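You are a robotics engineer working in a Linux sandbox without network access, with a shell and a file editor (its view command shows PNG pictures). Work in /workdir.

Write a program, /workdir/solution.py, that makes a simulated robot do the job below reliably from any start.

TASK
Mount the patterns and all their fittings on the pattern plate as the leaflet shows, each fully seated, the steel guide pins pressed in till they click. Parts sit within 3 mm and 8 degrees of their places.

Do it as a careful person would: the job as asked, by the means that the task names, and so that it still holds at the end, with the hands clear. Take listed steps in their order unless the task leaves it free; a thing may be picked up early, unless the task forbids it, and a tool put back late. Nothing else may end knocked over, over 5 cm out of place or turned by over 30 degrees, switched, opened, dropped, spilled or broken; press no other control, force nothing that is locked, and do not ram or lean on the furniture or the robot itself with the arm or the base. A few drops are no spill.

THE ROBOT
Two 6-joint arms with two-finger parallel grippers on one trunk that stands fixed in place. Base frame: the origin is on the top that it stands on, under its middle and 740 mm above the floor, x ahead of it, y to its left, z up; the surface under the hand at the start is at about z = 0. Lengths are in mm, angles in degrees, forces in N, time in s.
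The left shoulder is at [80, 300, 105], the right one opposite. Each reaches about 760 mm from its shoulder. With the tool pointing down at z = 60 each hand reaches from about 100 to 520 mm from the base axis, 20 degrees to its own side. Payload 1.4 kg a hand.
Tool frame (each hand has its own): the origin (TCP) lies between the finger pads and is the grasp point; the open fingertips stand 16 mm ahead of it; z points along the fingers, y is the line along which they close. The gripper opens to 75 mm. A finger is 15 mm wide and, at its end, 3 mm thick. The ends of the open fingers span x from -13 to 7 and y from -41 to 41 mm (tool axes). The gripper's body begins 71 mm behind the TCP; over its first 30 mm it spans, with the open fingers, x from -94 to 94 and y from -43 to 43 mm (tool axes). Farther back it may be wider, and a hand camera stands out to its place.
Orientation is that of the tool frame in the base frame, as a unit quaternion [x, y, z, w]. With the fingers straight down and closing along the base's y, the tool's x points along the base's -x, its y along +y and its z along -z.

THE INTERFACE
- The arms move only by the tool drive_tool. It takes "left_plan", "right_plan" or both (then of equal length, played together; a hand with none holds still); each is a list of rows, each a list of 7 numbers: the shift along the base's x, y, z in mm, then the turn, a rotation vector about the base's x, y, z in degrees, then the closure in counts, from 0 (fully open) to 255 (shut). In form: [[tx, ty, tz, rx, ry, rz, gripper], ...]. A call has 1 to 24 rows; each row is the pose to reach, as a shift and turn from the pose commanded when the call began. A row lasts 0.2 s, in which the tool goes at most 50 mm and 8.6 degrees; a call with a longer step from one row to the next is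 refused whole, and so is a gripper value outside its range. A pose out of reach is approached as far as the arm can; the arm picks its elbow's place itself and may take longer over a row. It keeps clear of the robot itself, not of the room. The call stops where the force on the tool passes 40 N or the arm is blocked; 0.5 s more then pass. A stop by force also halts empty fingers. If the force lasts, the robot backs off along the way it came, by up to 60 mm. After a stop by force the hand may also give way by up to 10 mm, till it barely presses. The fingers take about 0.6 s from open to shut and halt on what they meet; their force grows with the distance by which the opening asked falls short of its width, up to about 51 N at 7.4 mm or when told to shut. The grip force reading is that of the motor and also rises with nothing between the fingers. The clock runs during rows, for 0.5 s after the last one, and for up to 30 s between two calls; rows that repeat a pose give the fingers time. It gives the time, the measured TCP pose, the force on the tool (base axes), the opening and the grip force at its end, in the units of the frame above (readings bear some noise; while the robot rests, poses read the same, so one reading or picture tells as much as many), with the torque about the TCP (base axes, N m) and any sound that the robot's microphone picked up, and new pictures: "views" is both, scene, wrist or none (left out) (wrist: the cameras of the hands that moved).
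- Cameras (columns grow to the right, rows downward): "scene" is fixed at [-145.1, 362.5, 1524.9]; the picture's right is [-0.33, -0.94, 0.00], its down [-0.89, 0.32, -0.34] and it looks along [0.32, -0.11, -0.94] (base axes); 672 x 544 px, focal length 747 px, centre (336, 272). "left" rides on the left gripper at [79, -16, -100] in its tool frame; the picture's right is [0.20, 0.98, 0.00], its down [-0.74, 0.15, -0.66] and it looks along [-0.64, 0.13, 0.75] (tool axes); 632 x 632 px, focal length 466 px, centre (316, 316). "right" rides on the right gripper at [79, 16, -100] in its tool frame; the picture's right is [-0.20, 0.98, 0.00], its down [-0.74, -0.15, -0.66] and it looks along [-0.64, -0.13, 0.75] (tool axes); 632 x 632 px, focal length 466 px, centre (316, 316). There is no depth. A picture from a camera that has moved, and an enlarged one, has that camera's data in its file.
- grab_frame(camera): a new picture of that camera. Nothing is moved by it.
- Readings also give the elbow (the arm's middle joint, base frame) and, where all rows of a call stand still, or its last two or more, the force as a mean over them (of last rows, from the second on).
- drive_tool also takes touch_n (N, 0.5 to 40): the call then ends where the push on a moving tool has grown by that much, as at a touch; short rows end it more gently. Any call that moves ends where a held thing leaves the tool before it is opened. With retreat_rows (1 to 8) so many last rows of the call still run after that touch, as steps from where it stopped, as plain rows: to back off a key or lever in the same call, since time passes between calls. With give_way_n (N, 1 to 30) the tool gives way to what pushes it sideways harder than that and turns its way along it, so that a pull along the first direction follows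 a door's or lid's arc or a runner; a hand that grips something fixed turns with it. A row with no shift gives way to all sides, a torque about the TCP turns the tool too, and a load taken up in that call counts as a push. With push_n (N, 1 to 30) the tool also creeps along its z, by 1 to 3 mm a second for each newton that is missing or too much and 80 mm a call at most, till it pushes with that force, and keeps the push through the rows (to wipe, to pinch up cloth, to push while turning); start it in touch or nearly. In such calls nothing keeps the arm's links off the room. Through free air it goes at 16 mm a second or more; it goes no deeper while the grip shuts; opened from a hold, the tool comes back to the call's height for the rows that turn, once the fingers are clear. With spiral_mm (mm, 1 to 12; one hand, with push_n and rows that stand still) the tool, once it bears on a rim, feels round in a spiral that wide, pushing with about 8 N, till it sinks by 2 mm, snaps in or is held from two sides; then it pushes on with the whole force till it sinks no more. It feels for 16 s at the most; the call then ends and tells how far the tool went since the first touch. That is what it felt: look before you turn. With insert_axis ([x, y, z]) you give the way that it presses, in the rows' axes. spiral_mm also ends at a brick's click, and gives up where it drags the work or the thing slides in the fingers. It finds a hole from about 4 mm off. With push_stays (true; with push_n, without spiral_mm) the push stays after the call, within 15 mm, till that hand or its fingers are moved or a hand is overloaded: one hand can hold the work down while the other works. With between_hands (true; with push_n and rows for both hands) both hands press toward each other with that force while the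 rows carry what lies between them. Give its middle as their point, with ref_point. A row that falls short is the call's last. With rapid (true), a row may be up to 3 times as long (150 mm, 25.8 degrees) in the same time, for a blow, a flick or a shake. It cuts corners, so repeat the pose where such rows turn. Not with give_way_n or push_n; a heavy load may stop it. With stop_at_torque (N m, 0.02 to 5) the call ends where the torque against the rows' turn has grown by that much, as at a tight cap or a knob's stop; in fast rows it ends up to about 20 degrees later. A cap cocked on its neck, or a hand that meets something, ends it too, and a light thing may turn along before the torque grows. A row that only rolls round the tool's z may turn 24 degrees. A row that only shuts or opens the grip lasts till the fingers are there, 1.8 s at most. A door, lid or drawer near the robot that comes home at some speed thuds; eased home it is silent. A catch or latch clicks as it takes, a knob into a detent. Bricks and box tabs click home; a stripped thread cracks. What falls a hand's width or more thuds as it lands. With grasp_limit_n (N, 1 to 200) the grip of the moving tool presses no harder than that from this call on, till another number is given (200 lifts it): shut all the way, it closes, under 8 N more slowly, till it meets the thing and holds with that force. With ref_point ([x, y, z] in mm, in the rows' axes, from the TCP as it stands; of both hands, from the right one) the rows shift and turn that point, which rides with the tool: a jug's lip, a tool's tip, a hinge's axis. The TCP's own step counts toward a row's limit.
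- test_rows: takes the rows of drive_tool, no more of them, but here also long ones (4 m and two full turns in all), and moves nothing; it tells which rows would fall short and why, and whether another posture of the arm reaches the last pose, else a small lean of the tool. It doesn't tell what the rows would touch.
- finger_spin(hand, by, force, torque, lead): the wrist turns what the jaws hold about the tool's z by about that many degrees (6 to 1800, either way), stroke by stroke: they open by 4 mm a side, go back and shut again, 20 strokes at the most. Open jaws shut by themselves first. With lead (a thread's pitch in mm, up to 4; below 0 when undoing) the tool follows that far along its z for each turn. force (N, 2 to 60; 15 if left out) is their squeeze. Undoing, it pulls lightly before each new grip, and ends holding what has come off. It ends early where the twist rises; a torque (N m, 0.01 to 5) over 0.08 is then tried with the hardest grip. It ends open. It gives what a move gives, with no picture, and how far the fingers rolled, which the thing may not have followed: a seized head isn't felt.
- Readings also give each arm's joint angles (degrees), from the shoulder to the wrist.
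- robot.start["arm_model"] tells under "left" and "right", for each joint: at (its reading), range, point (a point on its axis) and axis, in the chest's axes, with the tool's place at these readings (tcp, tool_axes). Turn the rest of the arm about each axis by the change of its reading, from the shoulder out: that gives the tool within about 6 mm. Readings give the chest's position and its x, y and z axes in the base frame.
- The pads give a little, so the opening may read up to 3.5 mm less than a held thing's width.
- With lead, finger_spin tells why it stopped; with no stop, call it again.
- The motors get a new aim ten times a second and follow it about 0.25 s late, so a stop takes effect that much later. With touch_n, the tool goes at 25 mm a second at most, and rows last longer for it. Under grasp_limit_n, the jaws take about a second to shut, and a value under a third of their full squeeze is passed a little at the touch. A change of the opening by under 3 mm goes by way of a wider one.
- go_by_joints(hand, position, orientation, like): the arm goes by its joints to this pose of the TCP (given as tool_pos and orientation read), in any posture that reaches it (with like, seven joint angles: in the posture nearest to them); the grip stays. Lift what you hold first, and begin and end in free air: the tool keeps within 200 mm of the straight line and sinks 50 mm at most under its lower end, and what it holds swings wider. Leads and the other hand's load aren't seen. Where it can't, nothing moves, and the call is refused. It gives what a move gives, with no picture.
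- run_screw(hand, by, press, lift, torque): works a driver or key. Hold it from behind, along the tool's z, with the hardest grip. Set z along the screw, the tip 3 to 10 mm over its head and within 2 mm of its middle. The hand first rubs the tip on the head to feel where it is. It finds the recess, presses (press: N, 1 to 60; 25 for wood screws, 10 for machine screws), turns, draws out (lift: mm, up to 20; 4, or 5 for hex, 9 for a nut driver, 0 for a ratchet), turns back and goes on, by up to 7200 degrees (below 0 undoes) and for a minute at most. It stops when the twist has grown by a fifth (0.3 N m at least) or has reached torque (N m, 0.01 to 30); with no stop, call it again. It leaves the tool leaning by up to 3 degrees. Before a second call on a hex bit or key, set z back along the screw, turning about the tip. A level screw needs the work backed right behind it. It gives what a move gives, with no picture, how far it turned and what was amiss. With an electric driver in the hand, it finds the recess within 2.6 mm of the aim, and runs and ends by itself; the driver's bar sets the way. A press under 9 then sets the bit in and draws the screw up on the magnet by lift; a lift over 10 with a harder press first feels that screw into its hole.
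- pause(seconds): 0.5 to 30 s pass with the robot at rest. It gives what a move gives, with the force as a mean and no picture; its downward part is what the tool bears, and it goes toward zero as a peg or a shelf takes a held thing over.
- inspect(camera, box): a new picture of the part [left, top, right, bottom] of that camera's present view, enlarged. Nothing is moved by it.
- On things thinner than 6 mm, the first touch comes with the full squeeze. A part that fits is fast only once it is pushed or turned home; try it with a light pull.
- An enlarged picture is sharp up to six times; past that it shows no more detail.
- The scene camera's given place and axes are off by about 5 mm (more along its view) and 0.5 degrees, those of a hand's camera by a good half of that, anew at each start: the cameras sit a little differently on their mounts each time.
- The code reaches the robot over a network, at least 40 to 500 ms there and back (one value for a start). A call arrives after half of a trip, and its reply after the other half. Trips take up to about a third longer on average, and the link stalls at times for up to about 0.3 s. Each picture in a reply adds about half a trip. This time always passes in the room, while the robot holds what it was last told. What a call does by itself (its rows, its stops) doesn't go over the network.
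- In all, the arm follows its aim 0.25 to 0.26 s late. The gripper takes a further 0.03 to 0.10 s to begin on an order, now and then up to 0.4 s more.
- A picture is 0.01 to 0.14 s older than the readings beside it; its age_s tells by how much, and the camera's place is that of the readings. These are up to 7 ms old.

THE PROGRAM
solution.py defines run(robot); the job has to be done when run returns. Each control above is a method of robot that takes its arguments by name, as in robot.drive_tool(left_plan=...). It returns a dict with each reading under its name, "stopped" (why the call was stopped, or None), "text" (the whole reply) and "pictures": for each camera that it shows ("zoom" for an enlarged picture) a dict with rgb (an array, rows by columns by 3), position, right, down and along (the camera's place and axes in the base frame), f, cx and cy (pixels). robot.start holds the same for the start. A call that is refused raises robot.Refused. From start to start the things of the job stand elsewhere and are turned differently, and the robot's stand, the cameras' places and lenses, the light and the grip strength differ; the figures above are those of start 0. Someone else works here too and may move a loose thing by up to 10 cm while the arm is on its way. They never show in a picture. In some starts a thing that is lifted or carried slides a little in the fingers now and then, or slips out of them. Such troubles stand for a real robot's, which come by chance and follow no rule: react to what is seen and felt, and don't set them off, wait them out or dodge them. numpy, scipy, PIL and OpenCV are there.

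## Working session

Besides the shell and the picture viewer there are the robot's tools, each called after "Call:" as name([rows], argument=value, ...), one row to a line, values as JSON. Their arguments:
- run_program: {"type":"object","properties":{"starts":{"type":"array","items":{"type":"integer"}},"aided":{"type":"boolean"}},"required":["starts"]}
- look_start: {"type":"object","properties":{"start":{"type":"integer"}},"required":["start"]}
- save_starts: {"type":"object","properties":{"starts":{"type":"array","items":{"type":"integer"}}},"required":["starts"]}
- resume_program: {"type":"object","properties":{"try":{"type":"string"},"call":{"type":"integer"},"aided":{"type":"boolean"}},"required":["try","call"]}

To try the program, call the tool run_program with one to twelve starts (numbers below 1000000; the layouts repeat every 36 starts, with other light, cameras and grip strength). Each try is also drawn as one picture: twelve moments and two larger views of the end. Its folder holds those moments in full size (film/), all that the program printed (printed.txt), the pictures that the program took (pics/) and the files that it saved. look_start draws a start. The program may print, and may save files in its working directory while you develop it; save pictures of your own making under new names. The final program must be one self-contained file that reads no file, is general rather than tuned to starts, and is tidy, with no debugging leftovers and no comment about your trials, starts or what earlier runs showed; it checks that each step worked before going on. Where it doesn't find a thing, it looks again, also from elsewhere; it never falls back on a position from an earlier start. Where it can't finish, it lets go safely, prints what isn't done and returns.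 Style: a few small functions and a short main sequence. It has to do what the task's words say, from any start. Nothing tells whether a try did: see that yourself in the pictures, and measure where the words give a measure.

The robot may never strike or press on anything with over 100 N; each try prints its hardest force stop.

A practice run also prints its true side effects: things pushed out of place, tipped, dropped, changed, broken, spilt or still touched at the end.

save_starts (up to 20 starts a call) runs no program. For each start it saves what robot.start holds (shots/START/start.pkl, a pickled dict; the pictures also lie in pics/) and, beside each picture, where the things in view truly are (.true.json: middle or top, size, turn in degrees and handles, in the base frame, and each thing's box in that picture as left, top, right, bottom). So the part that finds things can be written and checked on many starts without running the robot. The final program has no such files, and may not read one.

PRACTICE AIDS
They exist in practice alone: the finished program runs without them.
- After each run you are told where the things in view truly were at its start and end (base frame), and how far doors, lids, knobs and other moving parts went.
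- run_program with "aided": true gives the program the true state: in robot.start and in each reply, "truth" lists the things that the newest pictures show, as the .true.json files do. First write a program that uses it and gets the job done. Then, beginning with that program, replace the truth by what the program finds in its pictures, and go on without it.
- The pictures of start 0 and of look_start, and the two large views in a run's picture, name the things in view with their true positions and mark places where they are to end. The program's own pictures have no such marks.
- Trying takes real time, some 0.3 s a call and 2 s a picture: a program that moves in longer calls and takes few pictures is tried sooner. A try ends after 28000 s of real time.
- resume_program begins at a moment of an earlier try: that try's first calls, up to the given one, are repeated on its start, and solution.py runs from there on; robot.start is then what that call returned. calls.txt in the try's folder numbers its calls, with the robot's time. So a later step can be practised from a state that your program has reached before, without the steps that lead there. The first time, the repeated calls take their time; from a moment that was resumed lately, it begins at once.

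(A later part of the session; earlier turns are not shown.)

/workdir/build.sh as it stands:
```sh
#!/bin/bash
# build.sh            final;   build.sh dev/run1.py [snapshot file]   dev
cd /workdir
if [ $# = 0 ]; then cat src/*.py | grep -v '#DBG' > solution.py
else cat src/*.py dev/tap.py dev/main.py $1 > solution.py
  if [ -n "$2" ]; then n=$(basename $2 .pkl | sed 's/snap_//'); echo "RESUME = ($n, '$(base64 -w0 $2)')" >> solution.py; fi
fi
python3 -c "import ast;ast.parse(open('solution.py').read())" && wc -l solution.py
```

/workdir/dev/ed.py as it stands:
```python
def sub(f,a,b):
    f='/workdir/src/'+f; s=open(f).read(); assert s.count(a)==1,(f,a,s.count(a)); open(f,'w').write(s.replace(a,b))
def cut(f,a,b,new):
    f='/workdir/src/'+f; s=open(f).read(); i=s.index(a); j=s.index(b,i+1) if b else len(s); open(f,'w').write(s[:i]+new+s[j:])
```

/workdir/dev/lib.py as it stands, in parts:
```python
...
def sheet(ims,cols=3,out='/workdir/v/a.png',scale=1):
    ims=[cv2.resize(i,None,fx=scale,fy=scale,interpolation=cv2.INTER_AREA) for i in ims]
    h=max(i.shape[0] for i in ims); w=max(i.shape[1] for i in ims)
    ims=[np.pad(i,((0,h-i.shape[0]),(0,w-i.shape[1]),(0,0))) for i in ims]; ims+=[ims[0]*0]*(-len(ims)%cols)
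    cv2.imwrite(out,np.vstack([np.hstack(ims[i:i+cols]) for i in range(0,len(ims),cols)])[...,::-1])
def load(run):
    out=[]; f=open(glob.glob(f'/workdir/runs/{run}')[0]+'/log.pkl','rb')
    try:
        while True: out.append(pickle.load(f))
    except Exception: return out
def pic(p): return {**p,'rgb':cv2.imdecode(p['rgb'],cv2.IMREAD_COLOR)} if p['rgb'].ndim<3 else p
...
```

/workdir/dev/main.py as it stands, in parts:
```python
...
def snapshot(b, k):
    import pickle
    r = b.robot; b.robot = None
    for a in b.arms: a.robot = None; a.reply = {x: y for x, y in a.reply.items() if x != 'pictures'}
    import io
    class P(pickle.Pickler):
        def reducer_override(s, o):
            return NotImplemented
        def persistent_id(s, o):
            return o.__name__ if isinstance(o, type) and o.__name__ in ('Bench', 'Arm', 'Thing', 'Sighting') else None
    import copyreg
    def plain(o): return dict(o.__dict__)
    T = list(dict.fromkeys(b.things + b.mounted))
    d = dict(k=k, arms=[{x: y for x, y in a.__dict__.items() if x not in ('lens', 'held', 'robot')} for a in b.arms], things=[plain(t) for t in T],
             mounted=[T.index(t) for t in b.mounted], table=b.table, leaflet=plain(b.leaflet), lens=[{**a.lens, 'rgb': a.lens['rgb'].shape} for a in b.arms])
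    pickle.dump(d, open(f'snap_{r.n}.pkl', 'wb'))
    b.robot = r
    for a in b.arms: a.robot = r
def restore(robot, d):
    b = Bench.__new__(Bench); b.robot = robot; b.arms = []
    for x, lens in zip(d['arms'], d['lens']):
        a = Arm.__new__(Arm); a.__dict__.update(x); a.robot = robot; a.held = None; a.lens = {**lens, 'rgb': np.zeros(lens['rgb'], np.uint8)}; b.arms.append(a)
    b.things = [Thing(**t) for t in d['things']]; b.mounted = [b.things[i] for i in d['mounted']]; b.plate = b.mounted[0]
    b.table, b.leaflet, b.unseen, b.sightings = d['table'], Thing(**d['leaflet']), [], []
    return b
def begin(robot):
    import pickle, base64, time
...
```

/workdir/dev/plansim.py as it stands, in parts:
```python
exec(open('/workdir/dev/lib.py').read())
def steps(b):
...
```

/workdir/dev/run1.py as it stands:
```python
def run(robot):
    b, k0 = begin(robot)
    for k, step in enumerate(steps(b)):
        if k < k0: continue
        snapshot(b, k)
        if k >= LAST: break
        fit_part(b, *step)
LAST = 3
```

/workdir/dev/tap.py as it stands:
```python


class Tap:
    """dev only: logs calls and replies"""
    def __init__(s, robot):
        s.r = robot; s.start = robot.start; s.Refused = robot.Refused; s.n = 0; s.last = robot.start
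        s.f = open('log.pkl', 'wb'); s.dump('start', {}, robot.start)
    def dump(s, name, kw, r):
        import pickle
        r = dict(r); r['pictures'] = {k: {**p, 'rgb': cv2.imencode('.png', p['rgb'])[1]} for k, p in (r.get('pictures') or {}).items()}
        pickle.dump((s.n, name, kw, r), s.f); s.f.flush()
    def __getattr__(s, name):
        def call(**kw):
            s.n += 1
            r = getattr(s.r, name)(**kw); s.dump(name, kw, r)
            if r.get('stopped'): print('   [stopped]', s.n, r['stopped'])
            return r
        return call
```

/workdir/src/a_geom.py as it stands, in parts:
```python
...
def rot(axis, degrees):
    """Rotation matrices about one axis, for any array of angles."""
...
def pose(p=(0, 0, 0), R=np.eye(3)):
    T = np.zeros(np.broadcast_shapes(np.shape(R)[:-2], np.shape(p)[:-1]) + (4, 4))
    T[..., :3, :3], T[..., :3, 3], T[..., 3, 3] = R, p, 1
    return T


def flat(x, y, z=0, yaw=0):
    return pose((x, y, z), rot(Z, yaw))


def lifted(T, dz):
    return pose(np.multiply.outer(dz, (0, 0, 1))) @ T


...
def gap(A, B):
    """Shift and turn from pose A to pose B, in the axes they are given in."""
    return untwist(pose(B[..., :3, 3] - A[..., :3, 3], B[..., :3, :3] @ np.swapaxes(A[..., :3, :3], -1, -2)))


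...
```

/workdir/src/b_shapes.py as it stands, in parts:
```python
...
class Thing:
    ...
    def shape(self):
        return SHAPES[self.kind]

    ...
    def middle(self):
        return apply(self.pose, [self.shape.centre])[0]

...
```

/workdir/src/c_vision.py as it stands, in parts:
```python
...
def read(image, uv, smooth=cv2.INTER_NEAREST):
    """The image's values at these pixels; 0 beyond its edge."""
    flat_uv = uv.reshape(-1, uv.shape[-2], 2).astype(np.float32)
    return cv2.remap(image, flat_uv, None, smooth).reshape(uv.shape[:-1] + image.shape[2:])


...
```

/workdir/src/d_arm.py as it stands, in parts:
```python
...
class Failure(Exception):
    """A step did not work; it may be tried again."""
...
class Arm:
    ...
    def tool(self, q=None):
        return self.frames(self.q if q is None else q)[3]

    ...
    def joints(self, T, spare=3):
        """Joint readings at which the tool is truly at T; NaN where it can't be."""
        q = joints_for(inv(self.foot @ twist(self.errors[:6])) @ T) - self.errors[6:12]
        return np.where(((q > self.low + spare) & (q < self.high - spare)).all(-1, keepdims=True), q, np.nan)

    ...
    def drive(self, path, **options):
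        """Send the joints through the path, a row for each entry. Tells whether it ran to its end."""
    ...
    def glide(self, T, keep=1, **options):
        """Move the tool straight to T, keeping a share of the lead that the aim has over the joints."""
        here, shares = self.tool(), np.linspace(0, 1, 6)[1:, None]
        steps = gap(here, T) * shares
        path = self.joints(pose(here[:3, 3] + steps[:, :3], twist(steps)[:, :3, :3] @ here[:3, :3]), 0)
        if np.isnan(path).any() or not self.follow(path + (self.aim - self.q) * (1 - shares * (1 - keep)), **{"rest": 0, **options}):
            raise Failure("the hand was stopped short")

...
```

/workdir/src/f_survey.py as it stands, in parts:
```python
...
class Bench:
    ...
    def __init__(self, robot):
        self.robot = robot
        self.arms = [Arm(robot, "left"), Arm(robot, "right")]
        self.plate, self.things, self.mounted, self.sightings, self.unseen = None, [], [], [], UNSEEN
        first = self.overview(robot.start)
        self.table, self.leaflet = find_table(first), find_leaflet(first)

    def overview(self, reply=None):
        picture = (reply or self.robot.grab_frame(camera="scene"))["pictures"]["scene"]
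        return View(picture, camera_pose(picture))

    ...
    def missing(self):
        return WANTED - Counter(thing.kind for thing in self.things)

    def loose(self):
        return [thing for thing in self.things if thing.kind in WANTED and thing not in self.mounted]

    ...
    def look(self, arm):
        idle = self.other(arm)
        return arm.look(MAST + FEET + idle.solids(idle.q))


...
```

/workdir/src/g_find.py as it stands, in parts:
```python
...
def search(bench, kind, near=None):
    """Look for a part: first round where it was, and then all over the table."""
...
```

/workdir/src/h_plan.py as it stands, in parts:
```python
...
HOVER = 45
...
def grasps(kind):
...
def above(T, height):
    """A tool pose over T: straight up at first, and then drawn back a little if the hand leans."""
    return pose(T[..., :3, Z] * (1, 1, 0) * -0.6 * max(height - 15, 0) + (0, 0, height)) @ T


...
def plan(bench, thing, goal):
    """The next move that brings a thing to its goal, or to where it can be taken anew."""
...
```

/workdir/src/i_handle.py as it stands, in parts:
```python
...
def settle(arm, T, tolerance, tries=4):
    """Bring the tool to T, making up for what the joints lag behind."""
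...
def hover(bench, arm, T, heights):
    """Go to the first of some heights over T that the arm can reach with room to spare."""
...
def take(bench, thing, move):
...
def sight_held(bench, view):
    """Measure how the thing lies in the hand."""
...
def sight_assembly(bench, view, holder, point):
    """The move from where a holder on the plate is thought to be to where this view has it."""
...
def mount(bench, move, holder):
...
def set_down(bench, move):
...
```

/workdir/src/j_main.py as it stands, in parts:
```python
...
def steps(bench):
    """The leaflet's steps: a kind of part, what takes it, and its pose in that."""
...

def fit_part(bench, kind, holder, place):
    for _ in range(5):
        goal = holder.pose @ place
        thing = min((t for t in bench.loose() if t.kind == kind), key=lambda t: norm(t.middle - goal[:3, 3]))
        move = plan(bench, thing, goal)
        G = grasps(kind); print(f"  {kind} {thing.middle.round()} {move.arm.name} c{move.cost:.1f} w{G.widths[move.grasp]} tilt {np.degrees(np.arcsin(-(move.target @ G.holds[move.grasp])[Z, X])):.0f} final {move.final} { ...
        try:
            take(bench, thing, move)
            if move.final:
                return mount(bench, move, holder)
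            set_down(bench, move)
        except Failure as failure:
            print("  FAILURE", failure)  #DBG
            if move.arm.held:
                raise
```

View /workdir/v/a.png

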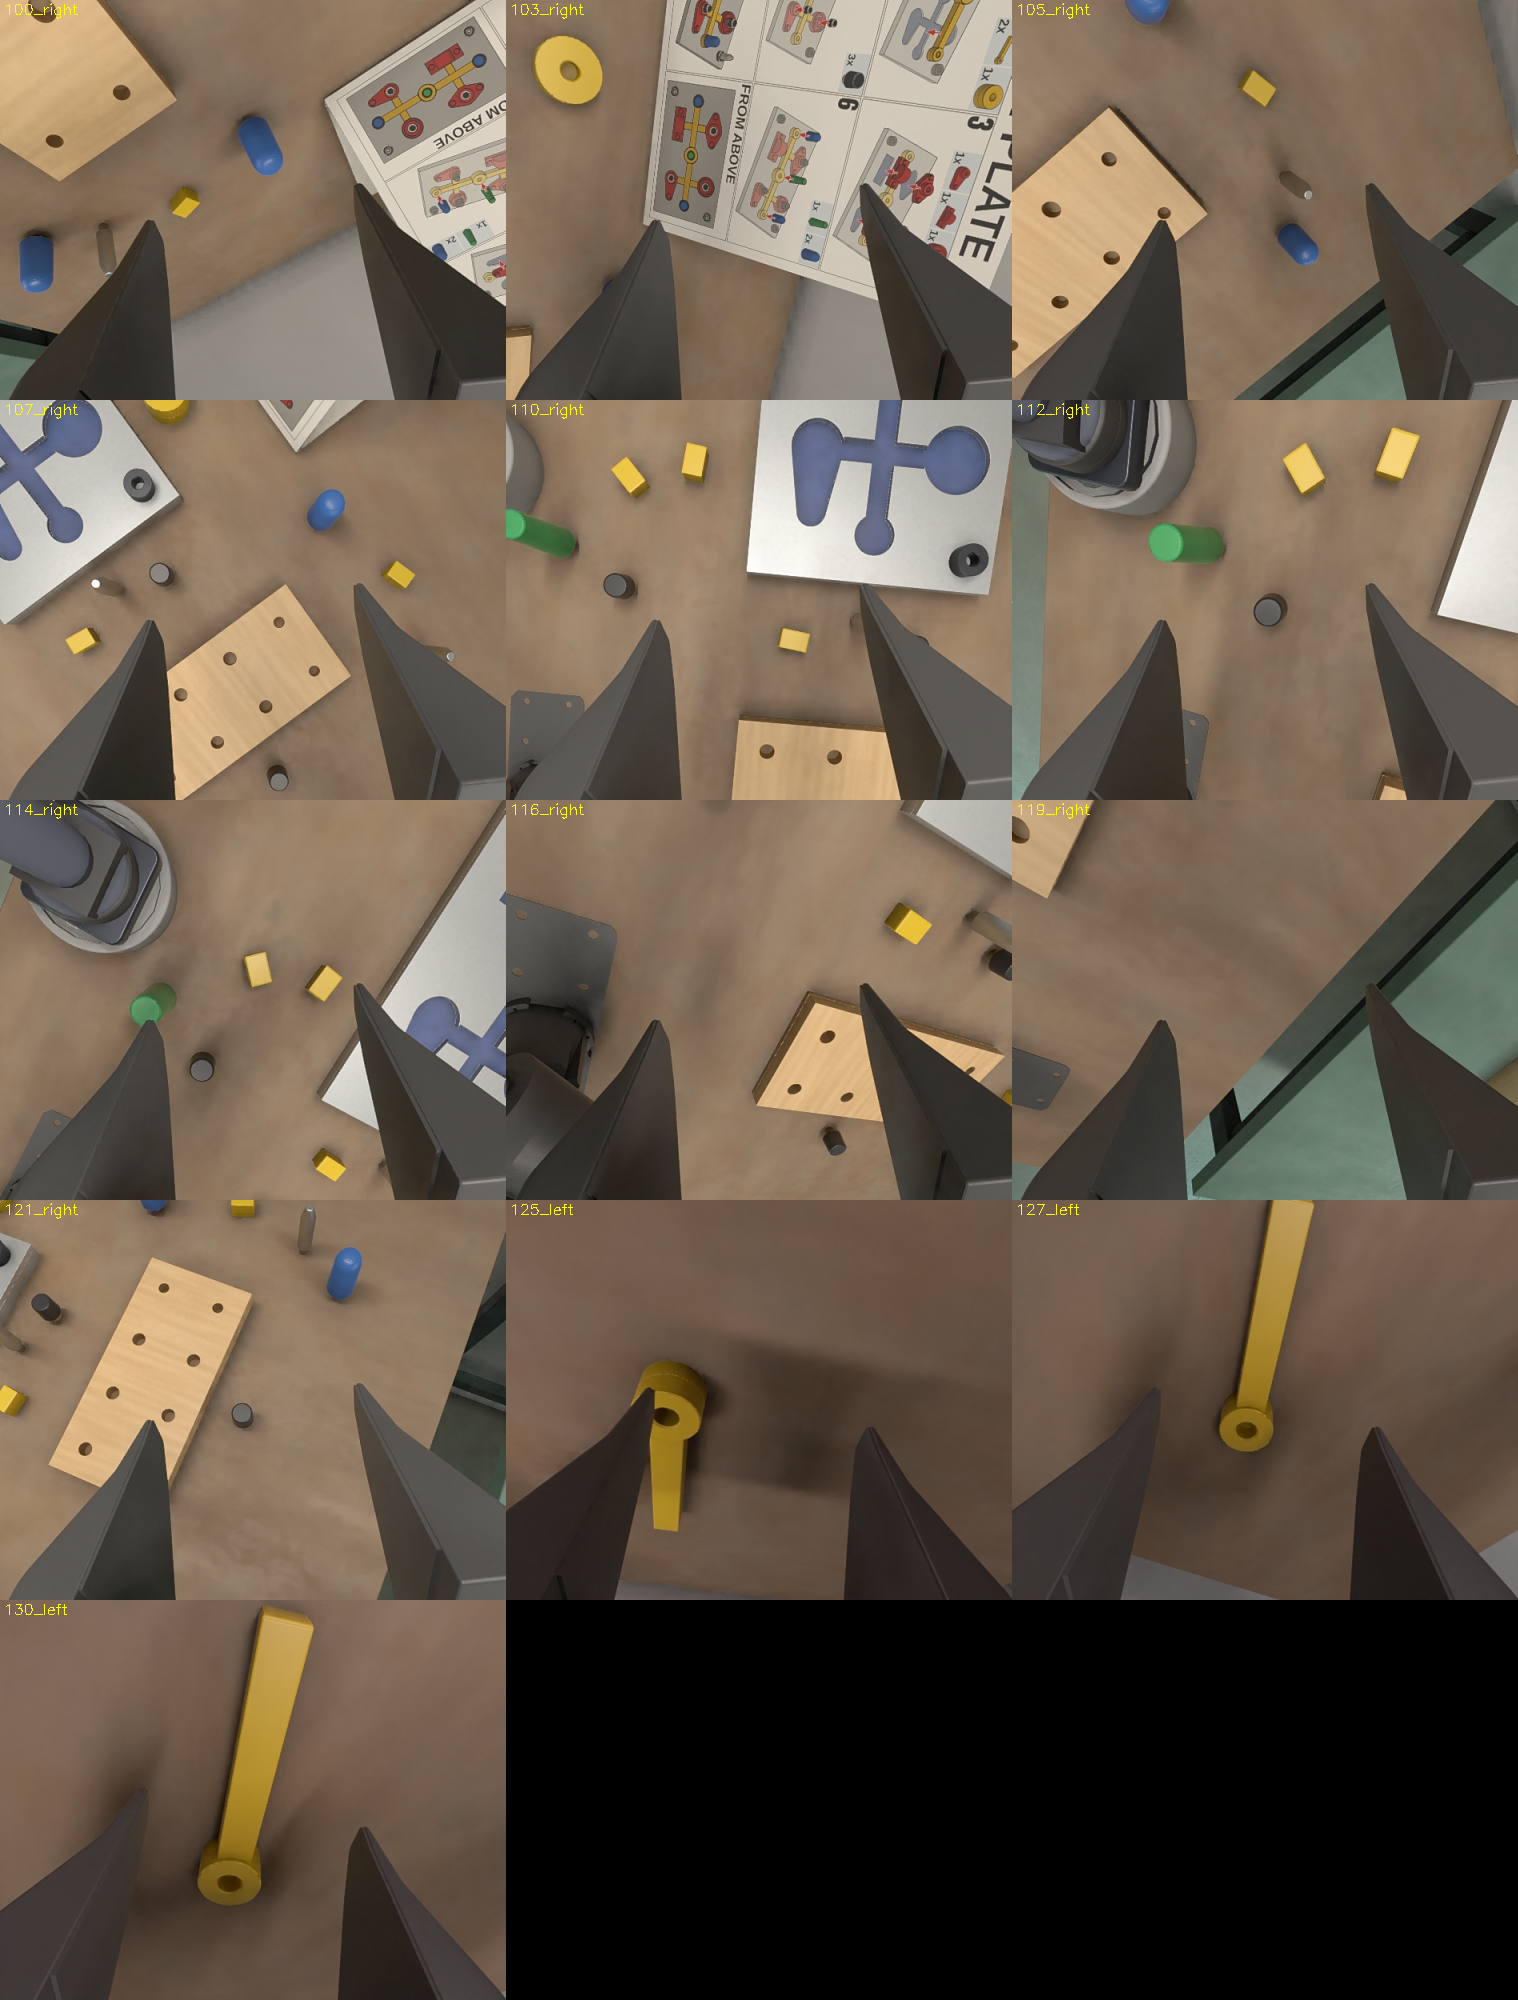

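```bash
cd /workdir && cat > dev/pics.py <<'E'
exec(open('/workdir/dev/lib.py').read())
run=sys.argv[1]; ns=eval(sys.argv[2]); sc=float(sys.argv[3]) if len(sys.argv)>3 else .5
crop=eval(sys.argv[4]) if len(sys.argv)>4 else (0,0,672,544)
ims=[]
for n,name,kw,rep in load(run):
    if n in ns:
        for k,p in rep['pictures'].items():
            im=(255*(pic(p)['rgb']/255)**.75).astype(np.uint8)[crop[1]:crop[3],crop[0]:crop[2]]
            im=cv2.resize(im,None,fx=sc,fy=sc,interpolation=cv2.INTER_AREA); cv2.putText(im,f'{n} {k}',(3,14),0,.5,(0,255,255),1); ims.append(im)
sheet(ims,max(1,min(len(ims),1500//ims[0].shape[1])))
E
cat >> dev/main.py <<'E'
import builtins
_dbg = open('dbg.txt', 'w')
def print(*a, **k):
    builtins.print(*a, file=_dbg, flush=True)
    if not str(a[0]).startswith(' '): builtins.print(*a)
E
cat > dev/x1.py <<'E'
def wiggle(arm, amp, yaw, n=24, per=8):
    base = arm.tool(arm.aim); k = np.arange(1, n + 1)
    r = np.interp(k, (0, n * .6, n * .85, n), (1, amp, amp, 0))
    d = np.c_[r * np.cos(2 * np.pi * k / per), r * np.sin(2 * np.pi * k / per), 0 * k]
    arm.drive(arm.joints(pose(base[:3, 3] + d, rot(Z, yaw * r / amp * np.sin(2 * np.pi * k / 5.3)) @ base[:3, :3]), 0))
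def trials(bench, move, holder, methods):
    arm, thing = move.arm, move.arm.held
    depth = thing.shape.peg or 6
    hover(bench, arm, move.target @ inv(arm.hold), (HOVER, 60, 80))
    rng = np.random.default_rng(1)
    for method in methods:
        view = bench.look(arm); sight_held(bench, view)
        T = sight_assembly(bench, view, holder, move.target[:3, 3]) @ move.target @ inv(arm.hold)
        off = rng.normal(0, .8, 2)
        A = flat(*off) @ T
        settle(arm, above(A, depth + 8), 1, 1); settle(arm, above(A, depth + 2), .7, 2)
        t0 = arm.reply['clock']; txt = ''
        if method == 'A':
            arm.drive(np.array([arm.aim] * 2), push_n=10, spiral_mm=4, insert_axis=[0, 0, -1]); txt = [l for l in arm.reply['text'].split('\n') if not l.startswith(('left_', 'right_', 'chest', 'clock'))]
            arm.aim = arm.q
        else:
            arm.glide(lifted(A, -2)); txt = 'first %.1f' % gap(T, arm.tool())[2]
            if gap(T, arm.tool())[2] > 2: wiggle(arm, 4, 1)
        e = gap(T, arm.tool()); t1 = arm.reply['clock']
        view = bench.look(arm); sight_held(bench, view)
        S = sight_assembly(bench, view, holder, move.target[:3, 3]) @ move.target
        print('RES', method, off, 'enc', e, 'vis', gap(S, thing.pose), round(t1 - t0), txt)
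        arm.glide(above(T, depth + 20), keep=0, rest=2)
def run(robot):
    b, k0 = begin(robot)
    kind, holder, place = next(steps(b))
    thing = min((t for t in b.loose() if t.kind == kind), key=lambda t: t.middle[0])
    move = plan(b, thing, holder.pose @ place)
    take(b, thing, move)
    trials(b, move, holder, 'ABABABABAB')
E
./build.sh dev/x1.py runs/014_start0/snap_98.pkl
```

```text
1528 solution.py
```

Call:
resume_program(try="014_start0", call=98)

```text
start 0: the program crashed; ended at 211 s after 5 calls; force stops 0; side effects: none; picture: runs/015_start0/film.png
truly, at the start (base frame, mm): flange pattern middle [271.0, 380.0, 17.0], turned 100.0 degrees; wheel pattern middle [398.0, 654.0, 16.0], turned 43.0 degrees; bearing pattern middle [381.0, 383.0, 25.0], turned 74.0 degrees; lever pattern middle [616.0, 411.0, 16.0], turned 152.0 degrees; sprue base middle [509.0, 19.0, 13.0], turned 135.0 degrees; runner bar middle [224.0, 547.0, 12.0], turned 110.0 degrees; runner bar middle [496.0, 494.0, 12.0], turned -180.0 degrees; gate block middle [289.0, -127.0, 9.0], turned -97.0 degrees; gate block middle [131.0, 3.0, 9.0], turned -137.0 degrees; gate block middle [601.0, -269.0, 9.0], turned -162.0 degrees; gate block middle [187.0, 21.0, 9.0], turned 173.0 degrees; core print middle [366.0, -368.0, 16.0], turned -62.0 degrees; core print middle [129.0, -93.0, 16.0], turned -13.0 degrees; core print middle [398.0, -123.0, 16.0], turned -45.0 degrees; riser pin middle [568.0, -170.0, 31.0], turned -110.0 degrees; riser pin middle [543.0, -409.0, 31.0], turned -20.0 degrees
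truly, at the end (base frame, mm): flange pattern middle [271.0, 380.0, 17.0], turned 100.0 degrees; wheel pattern middle [398.0, 654.0, 16.0], turned 43.0 degrees; bearing pattern middle [381.0, 383.0, 25.0], turned 74.0 degrees; lever pattern middle [616.0, 411.0, 16.0], turned 152.0 degrees; sprue base middle [509.0, 19.0, 13.0], turned 135.0 degrees; runner bar middle [186.0, 462.0, 12.0], turned 106.0 degrees; runner bar middle [496.0, 494.0, 12.0], turned -180.0 degrees; gate block middle [289.0, -127.0, 9.0], turned -97.0 degrees; gate block middle [131.0, 3.0, 9.0], turned -137.0 degrees; gate block middle [601.0, -269.0, 9.0], turned -162.0 degrees; gate block middle [187.0, 21.0, 9.0], turned 173.0 degrees; core print middle [366.0, -368.0, 16.0], turned -62.0 degrees; core print middle [129.0, -93.0, 16.0], turned -13.0 degrees; core print middle [398.0, -123.0, 16.0], turned -45.0 degrees; riser pin middle [568.0, -170.0, 31.0], turned -110.0 degrees; riser pin middle [543.0, -409.0, 31.0], turned -20.0 degrees
Traceback (most recent call last):
  File "solution.py", line 1526, in run
    take(b, thing, move)
    ~~~~^^^^^^^^^^^^^^^^
  File "solution.py", line 1313, in take
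    raise Failure("it is not where it was")
<run_path>.Failure: it is not where it was
```

```bash
cd /workdir && python3 - <<'E'
exec(open('/workdir/dev/ed.py').read())
cut('j_main.py','def fit_part(',None,'''def fetch(bench, kind, goal):
    """Get a part of this kind into a hand that can bring it to the goal, by way of the table if need be."""
    for _ in range(8):
        if kind in bench.missing():
            search(bench, kind, bench.last_seen.get(kind))
        things = [thing for thing in bench.loose() if thing.kind == kind]
        if not things:
            raise Failure("it is nowhere to be seen")
        thing = min(things, key=lambda t: norm(t.middle - goal[:3, 3]))
        bench.last_seen[kind] = thing.middle
        move = plan(bench, thing, goal)
        G = grasps(kind); print(f"  {kind} {thing.middle.round()} {move.arm.name} c{move.cost:.1f} w{G.widths[move.grasp]} tilt {np.degrees(np.arcsin(-(move.target @ G.holds[move.grasp])[Z, X])):.0f} final {move.final} {move.target[:2, 3].round()} call {bench.robot.n}")  #DBG
        try:
            take(bench, thing, move)
            if move.final:
                return move
            set_down(bench, move)
        except Failure as failure:
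            print("FAILURE", bench.robot.n, kind, failure)  #DBG
            if move.arm.held:
                raise


def fit_part(bench, kind, holder, place):
    mount(bench, fetch(bench, kind, holder.pose @ place), holder)
''')
sub('f_survey.py','''        first = self.overview(robot.start)
''','''        self.last_seen, first = {}, self.overview(robot.start)
''')
s=open('/workdir/dev/main.py').read().replace("    return b\ndef begin","    b.last_seen = {}\n    return b\ndef begin"); open('/workdir/dev/main.py','w').write(s)
s=open('/workdir/dev/x1.py').read(); i=s.index("    thing = min("); j=s.index("    trials(b")
open('/workdir/dev/x1.py','w').write(s[:i]+"    move = fetch(b, kind, holder.pose @ place)\n"+s[j:])
E
./build.sh dev/x1.py runs/014_start0/snap_98.pkl
```

```text
1537 solution.py
```

Call:
resume_program(try="014_start0", call=98)

```text
start 0: the program ran to its end; ended at 456 s after 119 calls; force stops 0; side effects: plate runner0 is still touched; picture: runs/016_start0/film.png
truly, at the start (base frame, mm): flange pattern middle [271.0, 380.0, 17.0], turned 100.0 degrees; wheel pattern middle [398.0, 654.0, 16.0], turned 43.0 degrees; bearing pattern middle [381.0, 383.0, 25.0], turned 74.0 degrees; lever pattern middle [616.0, 411.0, 16.0], turned 152.0 degrees; sprue base middle [509.0, 19.0, 13.0], turned 135.0 degrees; runner bar middle [224.0, 547.0, 12.0], turned 110.0 degrees; runner bar middle [496.0, 494.0, 12.0], turned -180.0 degrees; gate block middle [289.0, -127.0, 9.0], turned -97.0 degrees; gate block middle [131.0, 3.0, 9.0], turned -137.0 degrees; gate block middle [601.0, -269.0, 9.0], turned -162.0 degrees; gate block middle [187.0, 21.0, 9.0], turned 173.0 degrees; core print middle [366.0, -368.0,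 16.0], turned -62.0 degrees; core print middle [129.0, -93.0, 16.0], turned -13.0 degrees; core print middle [398.0, -123.0, 16.0], turned -45.0 degrees; riser pin middle [568.0, -170.0, 31.0], turned -110.0 degrees; riser pin middle [543.0, -409.0, 31.0], turned -20.0 degrees
truly, at the end (base frame, mm): flange pattern middle [271.0, 380.0, 17.0], turned 100.0 degrees; wheel pattern middle [398.0, 654.0, 16.0], turned 43.0 degrees; bearing pattern middle [381.0, 383.0, 25.0], turned 74.0 degrees; lever pattern middle [616.0, 411.0, 16.0], turned 152.0 degrees; sprue base middle [509.0, 19.0, 13.0], turned 135.0 degrees; runner bar middle [350.0, 27.0, 27.0], turned -90.0 degrees; runner bar middle [311.0, 621.0, 12.0], turned 147.0 degrees; gate block middle [289.0, -127.0, 9.0], turned -97.0 degrees; gate block middle [131.0, 3.0, 9.0], turned -137.0 degrees; gate block middle [601.0, -269.0, 9.0], turned -162.0 degrees; gate block middle [187.0, 21.0, 9.0], turned 173.0 degrees; core print middle [366.0, -368.0, 16.0], turned -62.0 degrees; core print middle [129.0, -93.0, 16.0], turned -13.0 degrees; core print middle [398.0, -123.0, 16.0], turned -45.0 degrees; riser pin middle [568.0, -170.0, 31.0], turned -110.0 degrees; riser pin middle [543.0, -409.0, 31.0], turned -20.0 degrees
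FAILURE 101 runner bar it is not where it was
RES A [0.3 0.7] enc [ 0.4  1.1 -0.7 -1.4 -1.9  0.3] vis [ 1.7 -0.7 -1.5 -1.7 -3.2 -0.6] 18 ["left joints allow a turn about the tool's z of: [70.0, -170.0]", 'the left tool went since the first touch: [0.2, 0.2, -0.3]']
RES B [ 0.3 -1. ] enc [ 1.3 -2.3  5.2 -1.1  0.1  0.4] vis [ 0.6 -3.8  5.2 -1.3  0.1  0.3] 6 first 5.7
RES A [0.7 0.4] enc [ 1.9  2.6  6.  -1.2 -2.3  0.2] vis [ 3.4  1.5  5.6 -0.3 -2.3  0.2] 18 ["left joints allow a turn about the tool's z of: [70.0, -170.0]", 'the left tool went since the first touch: [0.2, 0.6, -0.9]']
RES B [-0.4  0.5] enc [-1.4  0.3  0.6 -0.2 -0.4  0.2] vis [ 0.1 -0.8 -1.3 -1.4 -1.4 -0.3] 6 first 5.8
RES A [0.3 0.2] enc [ 0.3  1.2 -0.7 -2.4 -1.1 -0.2] vis [ 0.5  0.7  0.5  0.1 -0.5 -0.1] 18 ["left joints allow a turn about the tool's z of: [70.0, -170.0]", 'the left tool went since the first touch: [0.1, 0.2, -0.7]']
RES B [0.  0.4] enc [ 3.2 -0.3  7.1 -0.1 -1.1  0.5] vis [ 5.9  0.9  6.7  0.  -1.2  0.7] 6 first 6.7
RES A [-0.6 -0.1] enc [-0.5  0.1 -0.3 -0.9 -0.8  0.2] vis [ 1.4 -1.3 -1.8 -1.7 -1.8 -0.4] 18 ["left joints allow a turn about the tool's z of: [70.0, -170.0]", 'the left tool went since the first touch: [0.1, 0.1, -0.1]']
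RES B [-0.4  0.5] enc [ 2.4 -0.6  6.8 -0.5 -1.3  0.2] vis [ 4.7 -0.6  6.4 -0.  -1.2  0.4] 6 first 6.9
RES A [ 0.  -0.2] enc [ 0.1  1.5  0.  -2.1 -1.9  0.1] vis [ 1.8 -1.1 -1.6 -1.5 -2.8 -0.5] 18 ["left joints allow a turn about the tool's z of: [70.0, -170.0]", 'the left tool went since the first touch: [0.2, 0.2, -0.6]']
RES B [-0.6 -0.2] enc [-0.5 -0.5  1.2 -0.3  0.1  0.3] vis [ 1.2 -1.2 -1.2 -1.3 -1.1  0.1] 6 first 2.2
```

```bash
cd /workdir && cut -c1-150 runs/016_start0/dbg.txt | sed 's/\[0\.[0-9 .]*\]$//' | tail -100 | head -75
```

```text
FAILURE 101 runner bar it is not where it was
    new runner bar [595.2 446.6  11.5] 0.85 1.0
  runner bar [595. 447.  12.] left c11.2 w18.0 tilt 20 final False [327. 616.] call 106
    take [ 0.3  0.1  0.6 -0.2 -0.1  0.1] 0.78 [ 2.5 -0.2  0.   0.   0.   0. ]
      settle [-1.4  0.7  2.7  0.  -0.3  0.1] [-7.2, -1.9, -2.3]
      settle [ 0.7  0.8  4.9  0.2 -0.4  0.1] [8.8, 2.4, 0.8]
      settle [ 0.5  0.6 -1.3  0.1 -0.1 -0.2] [0.0, -0.9, 0.3]
    grip 17.2 50.8 [ 0.5  0.6 -1.4 -0.  -0.1 -0.3]
    held [ 0.7 -0.6 -4.4 -0.2 -0.5  0.3] 1.0 181 
      settle [ 1.1 -0.7 -5.9 -0.2  0.4  0.2] [-0.1, 0.3, -1.1]
      settle [ 0.1  0.8  1.2 -0.2  0.3 -0.1] [0.2, 0.7, 0.9]
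      down 0 [ 0.2  0.4 -4.4  0.1  0.1 -0.1] [ 1.8  1.  -5. ] [-1.3, -1.2, 1.8]
      down -1 [-0.6  0.3 -4.  -0.2 -0.1  0.2] [  1.1   1.2 -10. ] [-0.5, 0.3, 4.0]
  runner bar [239. 543.  12.] left c2.5 w18.0 tilt 0 final True [353.  17.] call 127
    take [0.2 0.  2.7 0.2 0.4 0.2] 0.84 [-1.6  1.6  0.   0.   0.   0. ]
      settle [ 0.4  0.2  2.7  0.3 -0.2 -0. ] [-0.1, 1.2, -0.4]
      settle [-1.3 -0.7 -3.1 -0.   0.  -0. ] [0.7, 1.9, 0.2]
      settle [ 0.8  0.7  1.4 -0.1 -0.1 -0. ] [0.7, 0.7, 1.1]
      settle [ 0.9  1.   1.1  0.  -0.2 -0. ] [-2.0, -3.3, -0.7]
    grip 17.2 51.0 [ 1.1  0.1  1.  -0.1 -0.  -0.1]
    held [-0.6  1.4  2.3  0.1  3.3  0.3] 0.98 145 
    plate [-0.2  0.1  0.5 -0.3 -0.2 -0.1] 1.0 299 
      settle [ 1.5  0.5  3.6 -0.7 -0.5  0.3] [2.2, -1.6, 0.1]
      settle [ 0.8 -0.4 -1.   0.1  0.1 -0. ] [-1.5, 1.5, -1.4]
      settle [ 0.   0.1 -0.7  0.3  0.2 -0. ] [0.0, -1.0, -2.0]
    held [-0.2  0.5  2.2 -1.1 -0.5  0.6] 0.9 129 
    plate [ 1.1 -0.1 -0.4 -0.4 -0.   0.1] 0.95 242 
RES A [0.3 0.7] enc [ 0.4  1.1 -0.7 -1.4 -1.9  0.3] vis [ 1.7 -0.7 -1.5 -1.7 -3.2 -0.6] 18 ["left joints allow a turn about the tool's z of: [70.0, -1
    held [ 0.2 -0.8 -3.   0.8  1.8 -0.6] 1.0 142 
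    plate [ 0.1  0.   0.4 -0.3 -0.  -0. ] 0.99 243 
      settle [ 2.1 -1.8  4.9 -0.6 -0.7  0.1] [4.4, -4.3, 1.4]
      settle [ 1.2 -1.2 -0.9 -0.1 -0.2  0.1] [-0.1, 0.6, -1.3]
      settle [ 0.1  1.5 -0.4  0.3  0.2  0.2] [1.9, -1.7, 0.8]
    held [-0.1  0.   0.1 -0.1 -0.4  0. ] 0.99 137 
    plate [ 0.6 -0.5  0.2 -0.4 -0.2 -0. ] 0.97 251 
RES B [ 0.3 -1. ] enc [ 1.3 -2.3  5.2 -1.1  0.1  0.4] vis [ 0.6 -3.8  5.2 -1.3  0.1  0.3] 6 first 5.7
    held [ 0.  0.  0.  0. -0.  0.] 1.0 138 
    plate [ 0.7  0.3  0.1 -0.2 -0.1 -0.1] 0.99 257 
      settle [ 2.5 -0.8  6.7 -0.2 -0.9  0.2] [1.4, -0.6, -0.7]
      settle [ 1.9 -1.9  1.  -0.2 -0.5  0.2] [0.4, -1.8, -0.2]
      settle [ 0.2 -1.5 -1.9 -0.6  0.3 -0.2] [0.3, 0.0, 0.1]
    held [-0.1  0.4  0.6  0.2  0.8 -0.1] 0.96 142 
    plate [ 1.5  0.4 -0.5 -0.2 -0.   0.1] 0.97 219 
RES A [0.7 0.4] enc [ 1.9  2.6  6.  -1.2 -2.3  0.2] vis [ 3.4  1.5  5.6 -0.3 -2.3  0.2] 18 ["left joints allow a turn about the tool's z of: [70.0, -1
    held [-0.   0.1  0.2  0.3 -0.1 -0.1] 0.94 140 
    plate [ 0.8  0.5  0.3 -0.3 -0.1  0. ] 0.99 243 
      settle [-1.1 -0.6  6.2 -0.8 -0.4  0.1] [5.7, -5.2, 1.1]
      settle [ 0.8 -1.1  1.3 -0.1 -0.6  0. ] [0.8, -0.8, -0.2]
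      settle [ 1.1 -0.8  1.2  0.  -0.3  0. ] [4.0, -3.5, 1.1]
    held [-0.2  0.3  1.9 -0.9 -1.3  0.7] 0.91 134 
    plate [ 1.   0.2  0.1 -0.4 -0.1  0. ] 0.99 235 
RES B [-0.4  0.5] enc [-1.4  0.3  0.6 -0.2 -0.4  0.2] vis [ 0.1 -0.8 -1.3 -1.4 -1.4 -0.3] 6 first 5.8
    held [ 0.2 -0.7 -2.5  0.   1.7 -0.5] 0.99 136 
    plate [ 1.5  1.2  0.4 -0.3 -0.   0.2] 0.98 241 
      settle [ 1.9 -1.9  6.8 -0.9 -0.8  0.3] [0.8, -0.2, -1.6]
      settle [ 0.5 -1.4 -2.6 -0.2 -0.3 -0.1] [0.6, -1.4, -0.3]
      settle [ 0.3 -1.  -1.4  0.2  0.1 -0.1] [0.7, -1.8, -1.0]
    held [-0.1  0.  -0.3  0.4  2.4 -0.1] 0.94 134 
    plate [ 2.4  0.9 -0.5 -0.2 -0.2  0.1] 0.98 233 
RES A [0.3 0.2] enc [ 0.3  1.2 -0.7 -2.4 -1.1 -0.2] vis [ 0.5  0.7  0.5  0.1 -0.5 -0.1] 18 ["left joints allow a turn about the tool's z of: [70.0, -1
    held [ 0.1 -0.1 -0.3 -0.4 -0.1  0.1] 1.0 140 
    plate [ 2.3  1.4  0.2 -0.2 -0.3  0.2] 0.99 247 
      settle [-0.5 -2.4  4.9 -1.1 -0.4  0.1] [3.2, -4.9, 0.6]
      settle [-2.3 -4.5 -2.1 -0.8  0.7 -0.3] [0.6, -2.6, -1.1]
      settle [-0.2 -1.2 -0.7 -0.3  0.3 -0.2] [1.0, -0.9, 0.1]
    held [-0.   0.1  0.2  0.2 -0.1 -0.1] 0.98 138 
    plate [ 0.8 -0.4  0.1 -0.5 -0.1  0.1] 1.0 237 
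RES B [0.  0.4] enc [ 3.2 -0.3  7.1 -0.1 -1.1  0.5] vis [ 5.9  0.9  6.7  0.  -1.2  0.7] 6 first 6.7
    held [-0.   0.2  0.3  0.4 -0.2 -0.1] 0.98 140 
    plate [ 1.5  0.8 -0.1 -0.3 -0.1  0.2] 0.99 230 
      settle [-3.  -3.5  5.7 -0.7 -0.1 -0.3] [3.2, -2.1, -0.5]
      settle [ 3.5 -1.6  0.2 -0.3 -0.6  0.3] [2.1, -3.4, 0.8]
      settle [ 1.9 -1.5 -0.9 -0.1 -0.6 -0. ] [2.5, -2.5, -0.6]
    held [-0.5  0.7  2.4 -0.8 -0.8  0.8] 0.94 132 
    plate [ 1.4  0.2 -0.5 -0.3  0.   0.2] 0.94 212 
```

```bash
cd /workdir && ls -la . src dev runs && cat build.sh && wc -l src/*.py
```

```text
.:
total 132
drwxr-xr-x  9 agent agent  4096 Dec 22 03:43 .
drwxr-xr-x 22 root  root   4096 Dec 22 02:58 ..
-rwxr-xr-x  1 agent agent   430 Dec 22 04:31 build.sh
drwxr-xr-x  3 agent agent  4096 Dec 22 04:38 dev
-rw-r--r--  1 agent agent   525 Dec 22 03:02 mont.py
drwxr-xr-x  2 agent agent  4096 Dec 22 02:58 pics
drwxr-xr-x 31 agent agent  4096 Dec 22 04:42 runs
drwxr-xr-x 26 agent agent  4096 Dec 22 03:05 shots
-rw-r--r--  1 agent agent 89978 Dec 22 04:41 solution.py
drwxr-xr-x  2 agent agent  4096 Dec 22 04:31 src
drwxr-xr-x  3 agent agent  4096 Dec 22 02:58 start0
drwxr-xr-x  2 agent agent  4096 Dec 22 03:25 v

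dev:
total 112
drwxr-xr-x 3 agent agent 4096 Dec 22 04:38 .
drwxr-xr-x 9 agent agent 4096 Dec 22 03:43 ..
drwxr-xr-x 2 agent agent 4096 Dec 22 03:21 __pycache__
-rw-r--r-- 1 agent agent  621 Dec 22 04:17 cache.py
-rw-r--r-- 1 agent agent 1875 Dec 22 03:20 cal2.py
-rw-r--r-- 1 agent agent 2124 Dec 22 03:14 calfit.py
-rw-r--r-- 1 agent agent 1540 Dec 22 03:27 cover.py
-rw-r--r-- 1 agent agent  927 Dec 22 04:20 det.py
-rw-r--r-- 1 agent agent 1806 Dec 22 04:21 det2.py
-rw-r--r-- 1 agent agent  279 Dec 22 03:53 ed.py
-rw-r--r-- 1 agent agent 2828 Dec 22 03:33 exp1.py
-rw-r--r-- 1 agent agent  599 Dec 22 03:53 exp2.py
-rw-r--r-- 1 agent agent  709 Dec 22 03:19 gview.py
-rw-r--r-- 1 agent agent 2050 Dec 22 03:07 kin.py
-rw-r--r-- 1 agent agent 2664 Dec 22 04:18 lib.py
-rw-r--r-- 1 agent agent 2127 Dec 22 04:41 main.py
-rw-r--r-- 1 agent agent  585 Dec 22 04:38 pics.py
-rw-r--r-- 1 agent agent  842 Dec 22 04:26 plan24.py
-rw-r--r-- 1 agent agent 2050 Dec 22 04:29 plansim.py
-rw-r--r-- 1 agent agent 3325 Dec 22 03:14 plate0.py
-rw-r--r-- 1 agent agent 1197 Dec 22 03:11 rec.py
-rw-r--r-- 1 agent agent 1054 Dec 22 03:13 rect.py
-rw-r--r-- 1 agent agent  196 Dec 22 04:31 run1.py
-rw-r--r-- 1 agent agent 7853 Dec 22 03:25 shape.py
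-rw-r--r-- 1 agent agent  823 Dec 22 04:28 t1.py
-rw-r--r-- 1 agent agent  753 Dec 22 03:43 tap.py
-rw-r--r-- 1 agent agent 1883 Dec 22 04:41 x1.py

runs:
total 124
drwxr-xr-x 31 agent agent 4096 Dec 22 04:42 .
drwxr-xr-x  9 agent agent 4096 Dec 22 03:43 ..
drwxr-xr-x  4 agent agent 4096 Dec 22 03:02 002_start0
drwxr-xr-x  4 agent agent 4096 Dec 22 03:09 004_start0
drwxr-xr-x  4 agent agent 4096 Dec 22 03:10 005_start0
drwxr-xr-x  4 agent agent 4096 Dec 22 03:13 006_start0
drwxr-xr-x  4 agent agent 4096 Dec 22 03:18 007_start0
drwxr-xr-x  4 agent agent 4096 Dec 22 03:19 008_start7
drwxr-xr-x  4 agent agent 4096 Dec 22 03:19 009_start7
drwxr-xr-x  4 agent agent 4096 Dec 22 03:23 010_start0
drwxr-xr-x  4 agent agent 4096 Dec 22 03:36 011_start0
drwxr-xr-x  4 agent agent 4096 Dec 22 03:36 011_start3
drwxr-xr-x  4 agent agent 4096 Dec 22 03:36 011_start7
drwxr-xr-x  4 agent agent 4096 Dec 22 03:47 012_start0
drwxr-xr-x  4 agent agent 4096 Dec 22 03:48 012_start10
drwxr-xr-x  4 agent agent 4096 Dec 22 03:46 012_start21
drwxr-xr-x  4 agent agent 4096 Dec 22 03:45 012_start22
drwxr-xr-x  4 agent agent 4096 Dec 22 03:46 012_start3
drwxr-xr-x  4 agent agent 4096 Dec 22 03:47 012_start4
drwxr-xr-x  4 agent agent 4096 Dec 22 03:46 012_start6
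drwxr-xr-x  4 agent agent 4096 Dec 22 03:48 012_start7
drwxr-xr-x  4 agent agent 4096 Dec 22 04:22 013_start0
drwxr-xr-x  4 agent agent 4096 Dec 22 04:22 013_start10
drwxr-xr-x  4 agent agent 4096 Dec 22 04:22 013_start21
drwxr-xr-x  4 agent agent 4096 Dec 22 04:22 013_start22
drwxr-xr-x  4 agent agent 4096 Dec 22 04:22 013_start3
drwxr-xr-x  4 agent agent 4096 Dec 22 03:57 013_start4
drwxr-xr-x  4 agent agent 4096 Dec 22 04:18 013_start6
drwxr-xr-x  4 agent agent 4096 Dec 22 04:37 014_start0
drwxr-xr-x  4 agent agent 4096 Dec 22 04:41 015_start0
drwxr-xr-x  4 agent agent 4096 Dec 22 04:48 016_start0

src:
total 92
drwxr-xr-x 2 agent agent  4096 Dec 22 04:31 .
drwxr-xr-x 9 agent agent  4096 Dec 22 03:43 ..
-rw-r--r-- 1 agent agent  3846 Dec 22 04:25 a_geom.py
-rw-r--r-- 1 agent agent  8007 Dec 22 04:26 b_shapes.py
-rw-r--r-- 1 agent agent 11793 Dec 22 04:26 c_vision.py
-rw-r--r-- 1 agent agent  6248 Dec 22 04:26 d_arm.py
-rw-r--r-- 1 agent agent  4547 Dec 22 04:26 e_room.py
-rw-r--r-- 1 agent agent  9356 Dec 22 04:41 f_survey.py
-rw-r--r-- 1 agent agent  9596 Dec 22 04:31 g_find.py
-rw-r--r-- 1 agent agent  8046 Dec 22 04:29 h_plan.py
-rw-r--r-- 1 agent agent  5935 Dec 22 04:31 i_handle.py
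-rw-r--r-- 1 agent agent  1943 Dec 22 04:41 j_main.py
#!/bin/bash
# build.sh            final;   build.sh dev/run1.py [snapshot file]   dev
cd /workdir
if [ $# = 0 ]; then cat src/*.py | grep -v '#DBG' > solution.py
else cat src/*.py dev/tap.py dev/main.py $1 > solution.py
  if [ -n "$2" ]; then n=$(basename $2 .pkl | sed 's/snap_//'); echo "RESUME = ($n, '$(base64 -w0 $2)')" >> solution.py; fi
fi
python3 -c "import ast;ast.parse(open('solution.py').read())" && wc -l solution.py
  105 src/a_geom.py
  191 src/b_shapes.py
  239 src/c_vision.py
  128 src/d_arm.py
   91 src/e_room.py
  200 src/f_survey.py
  180 src/g_find.py
  144 src/h_plan.py
  122 src/i_handle.py
   43 src/j_main.py
 1443 total
```

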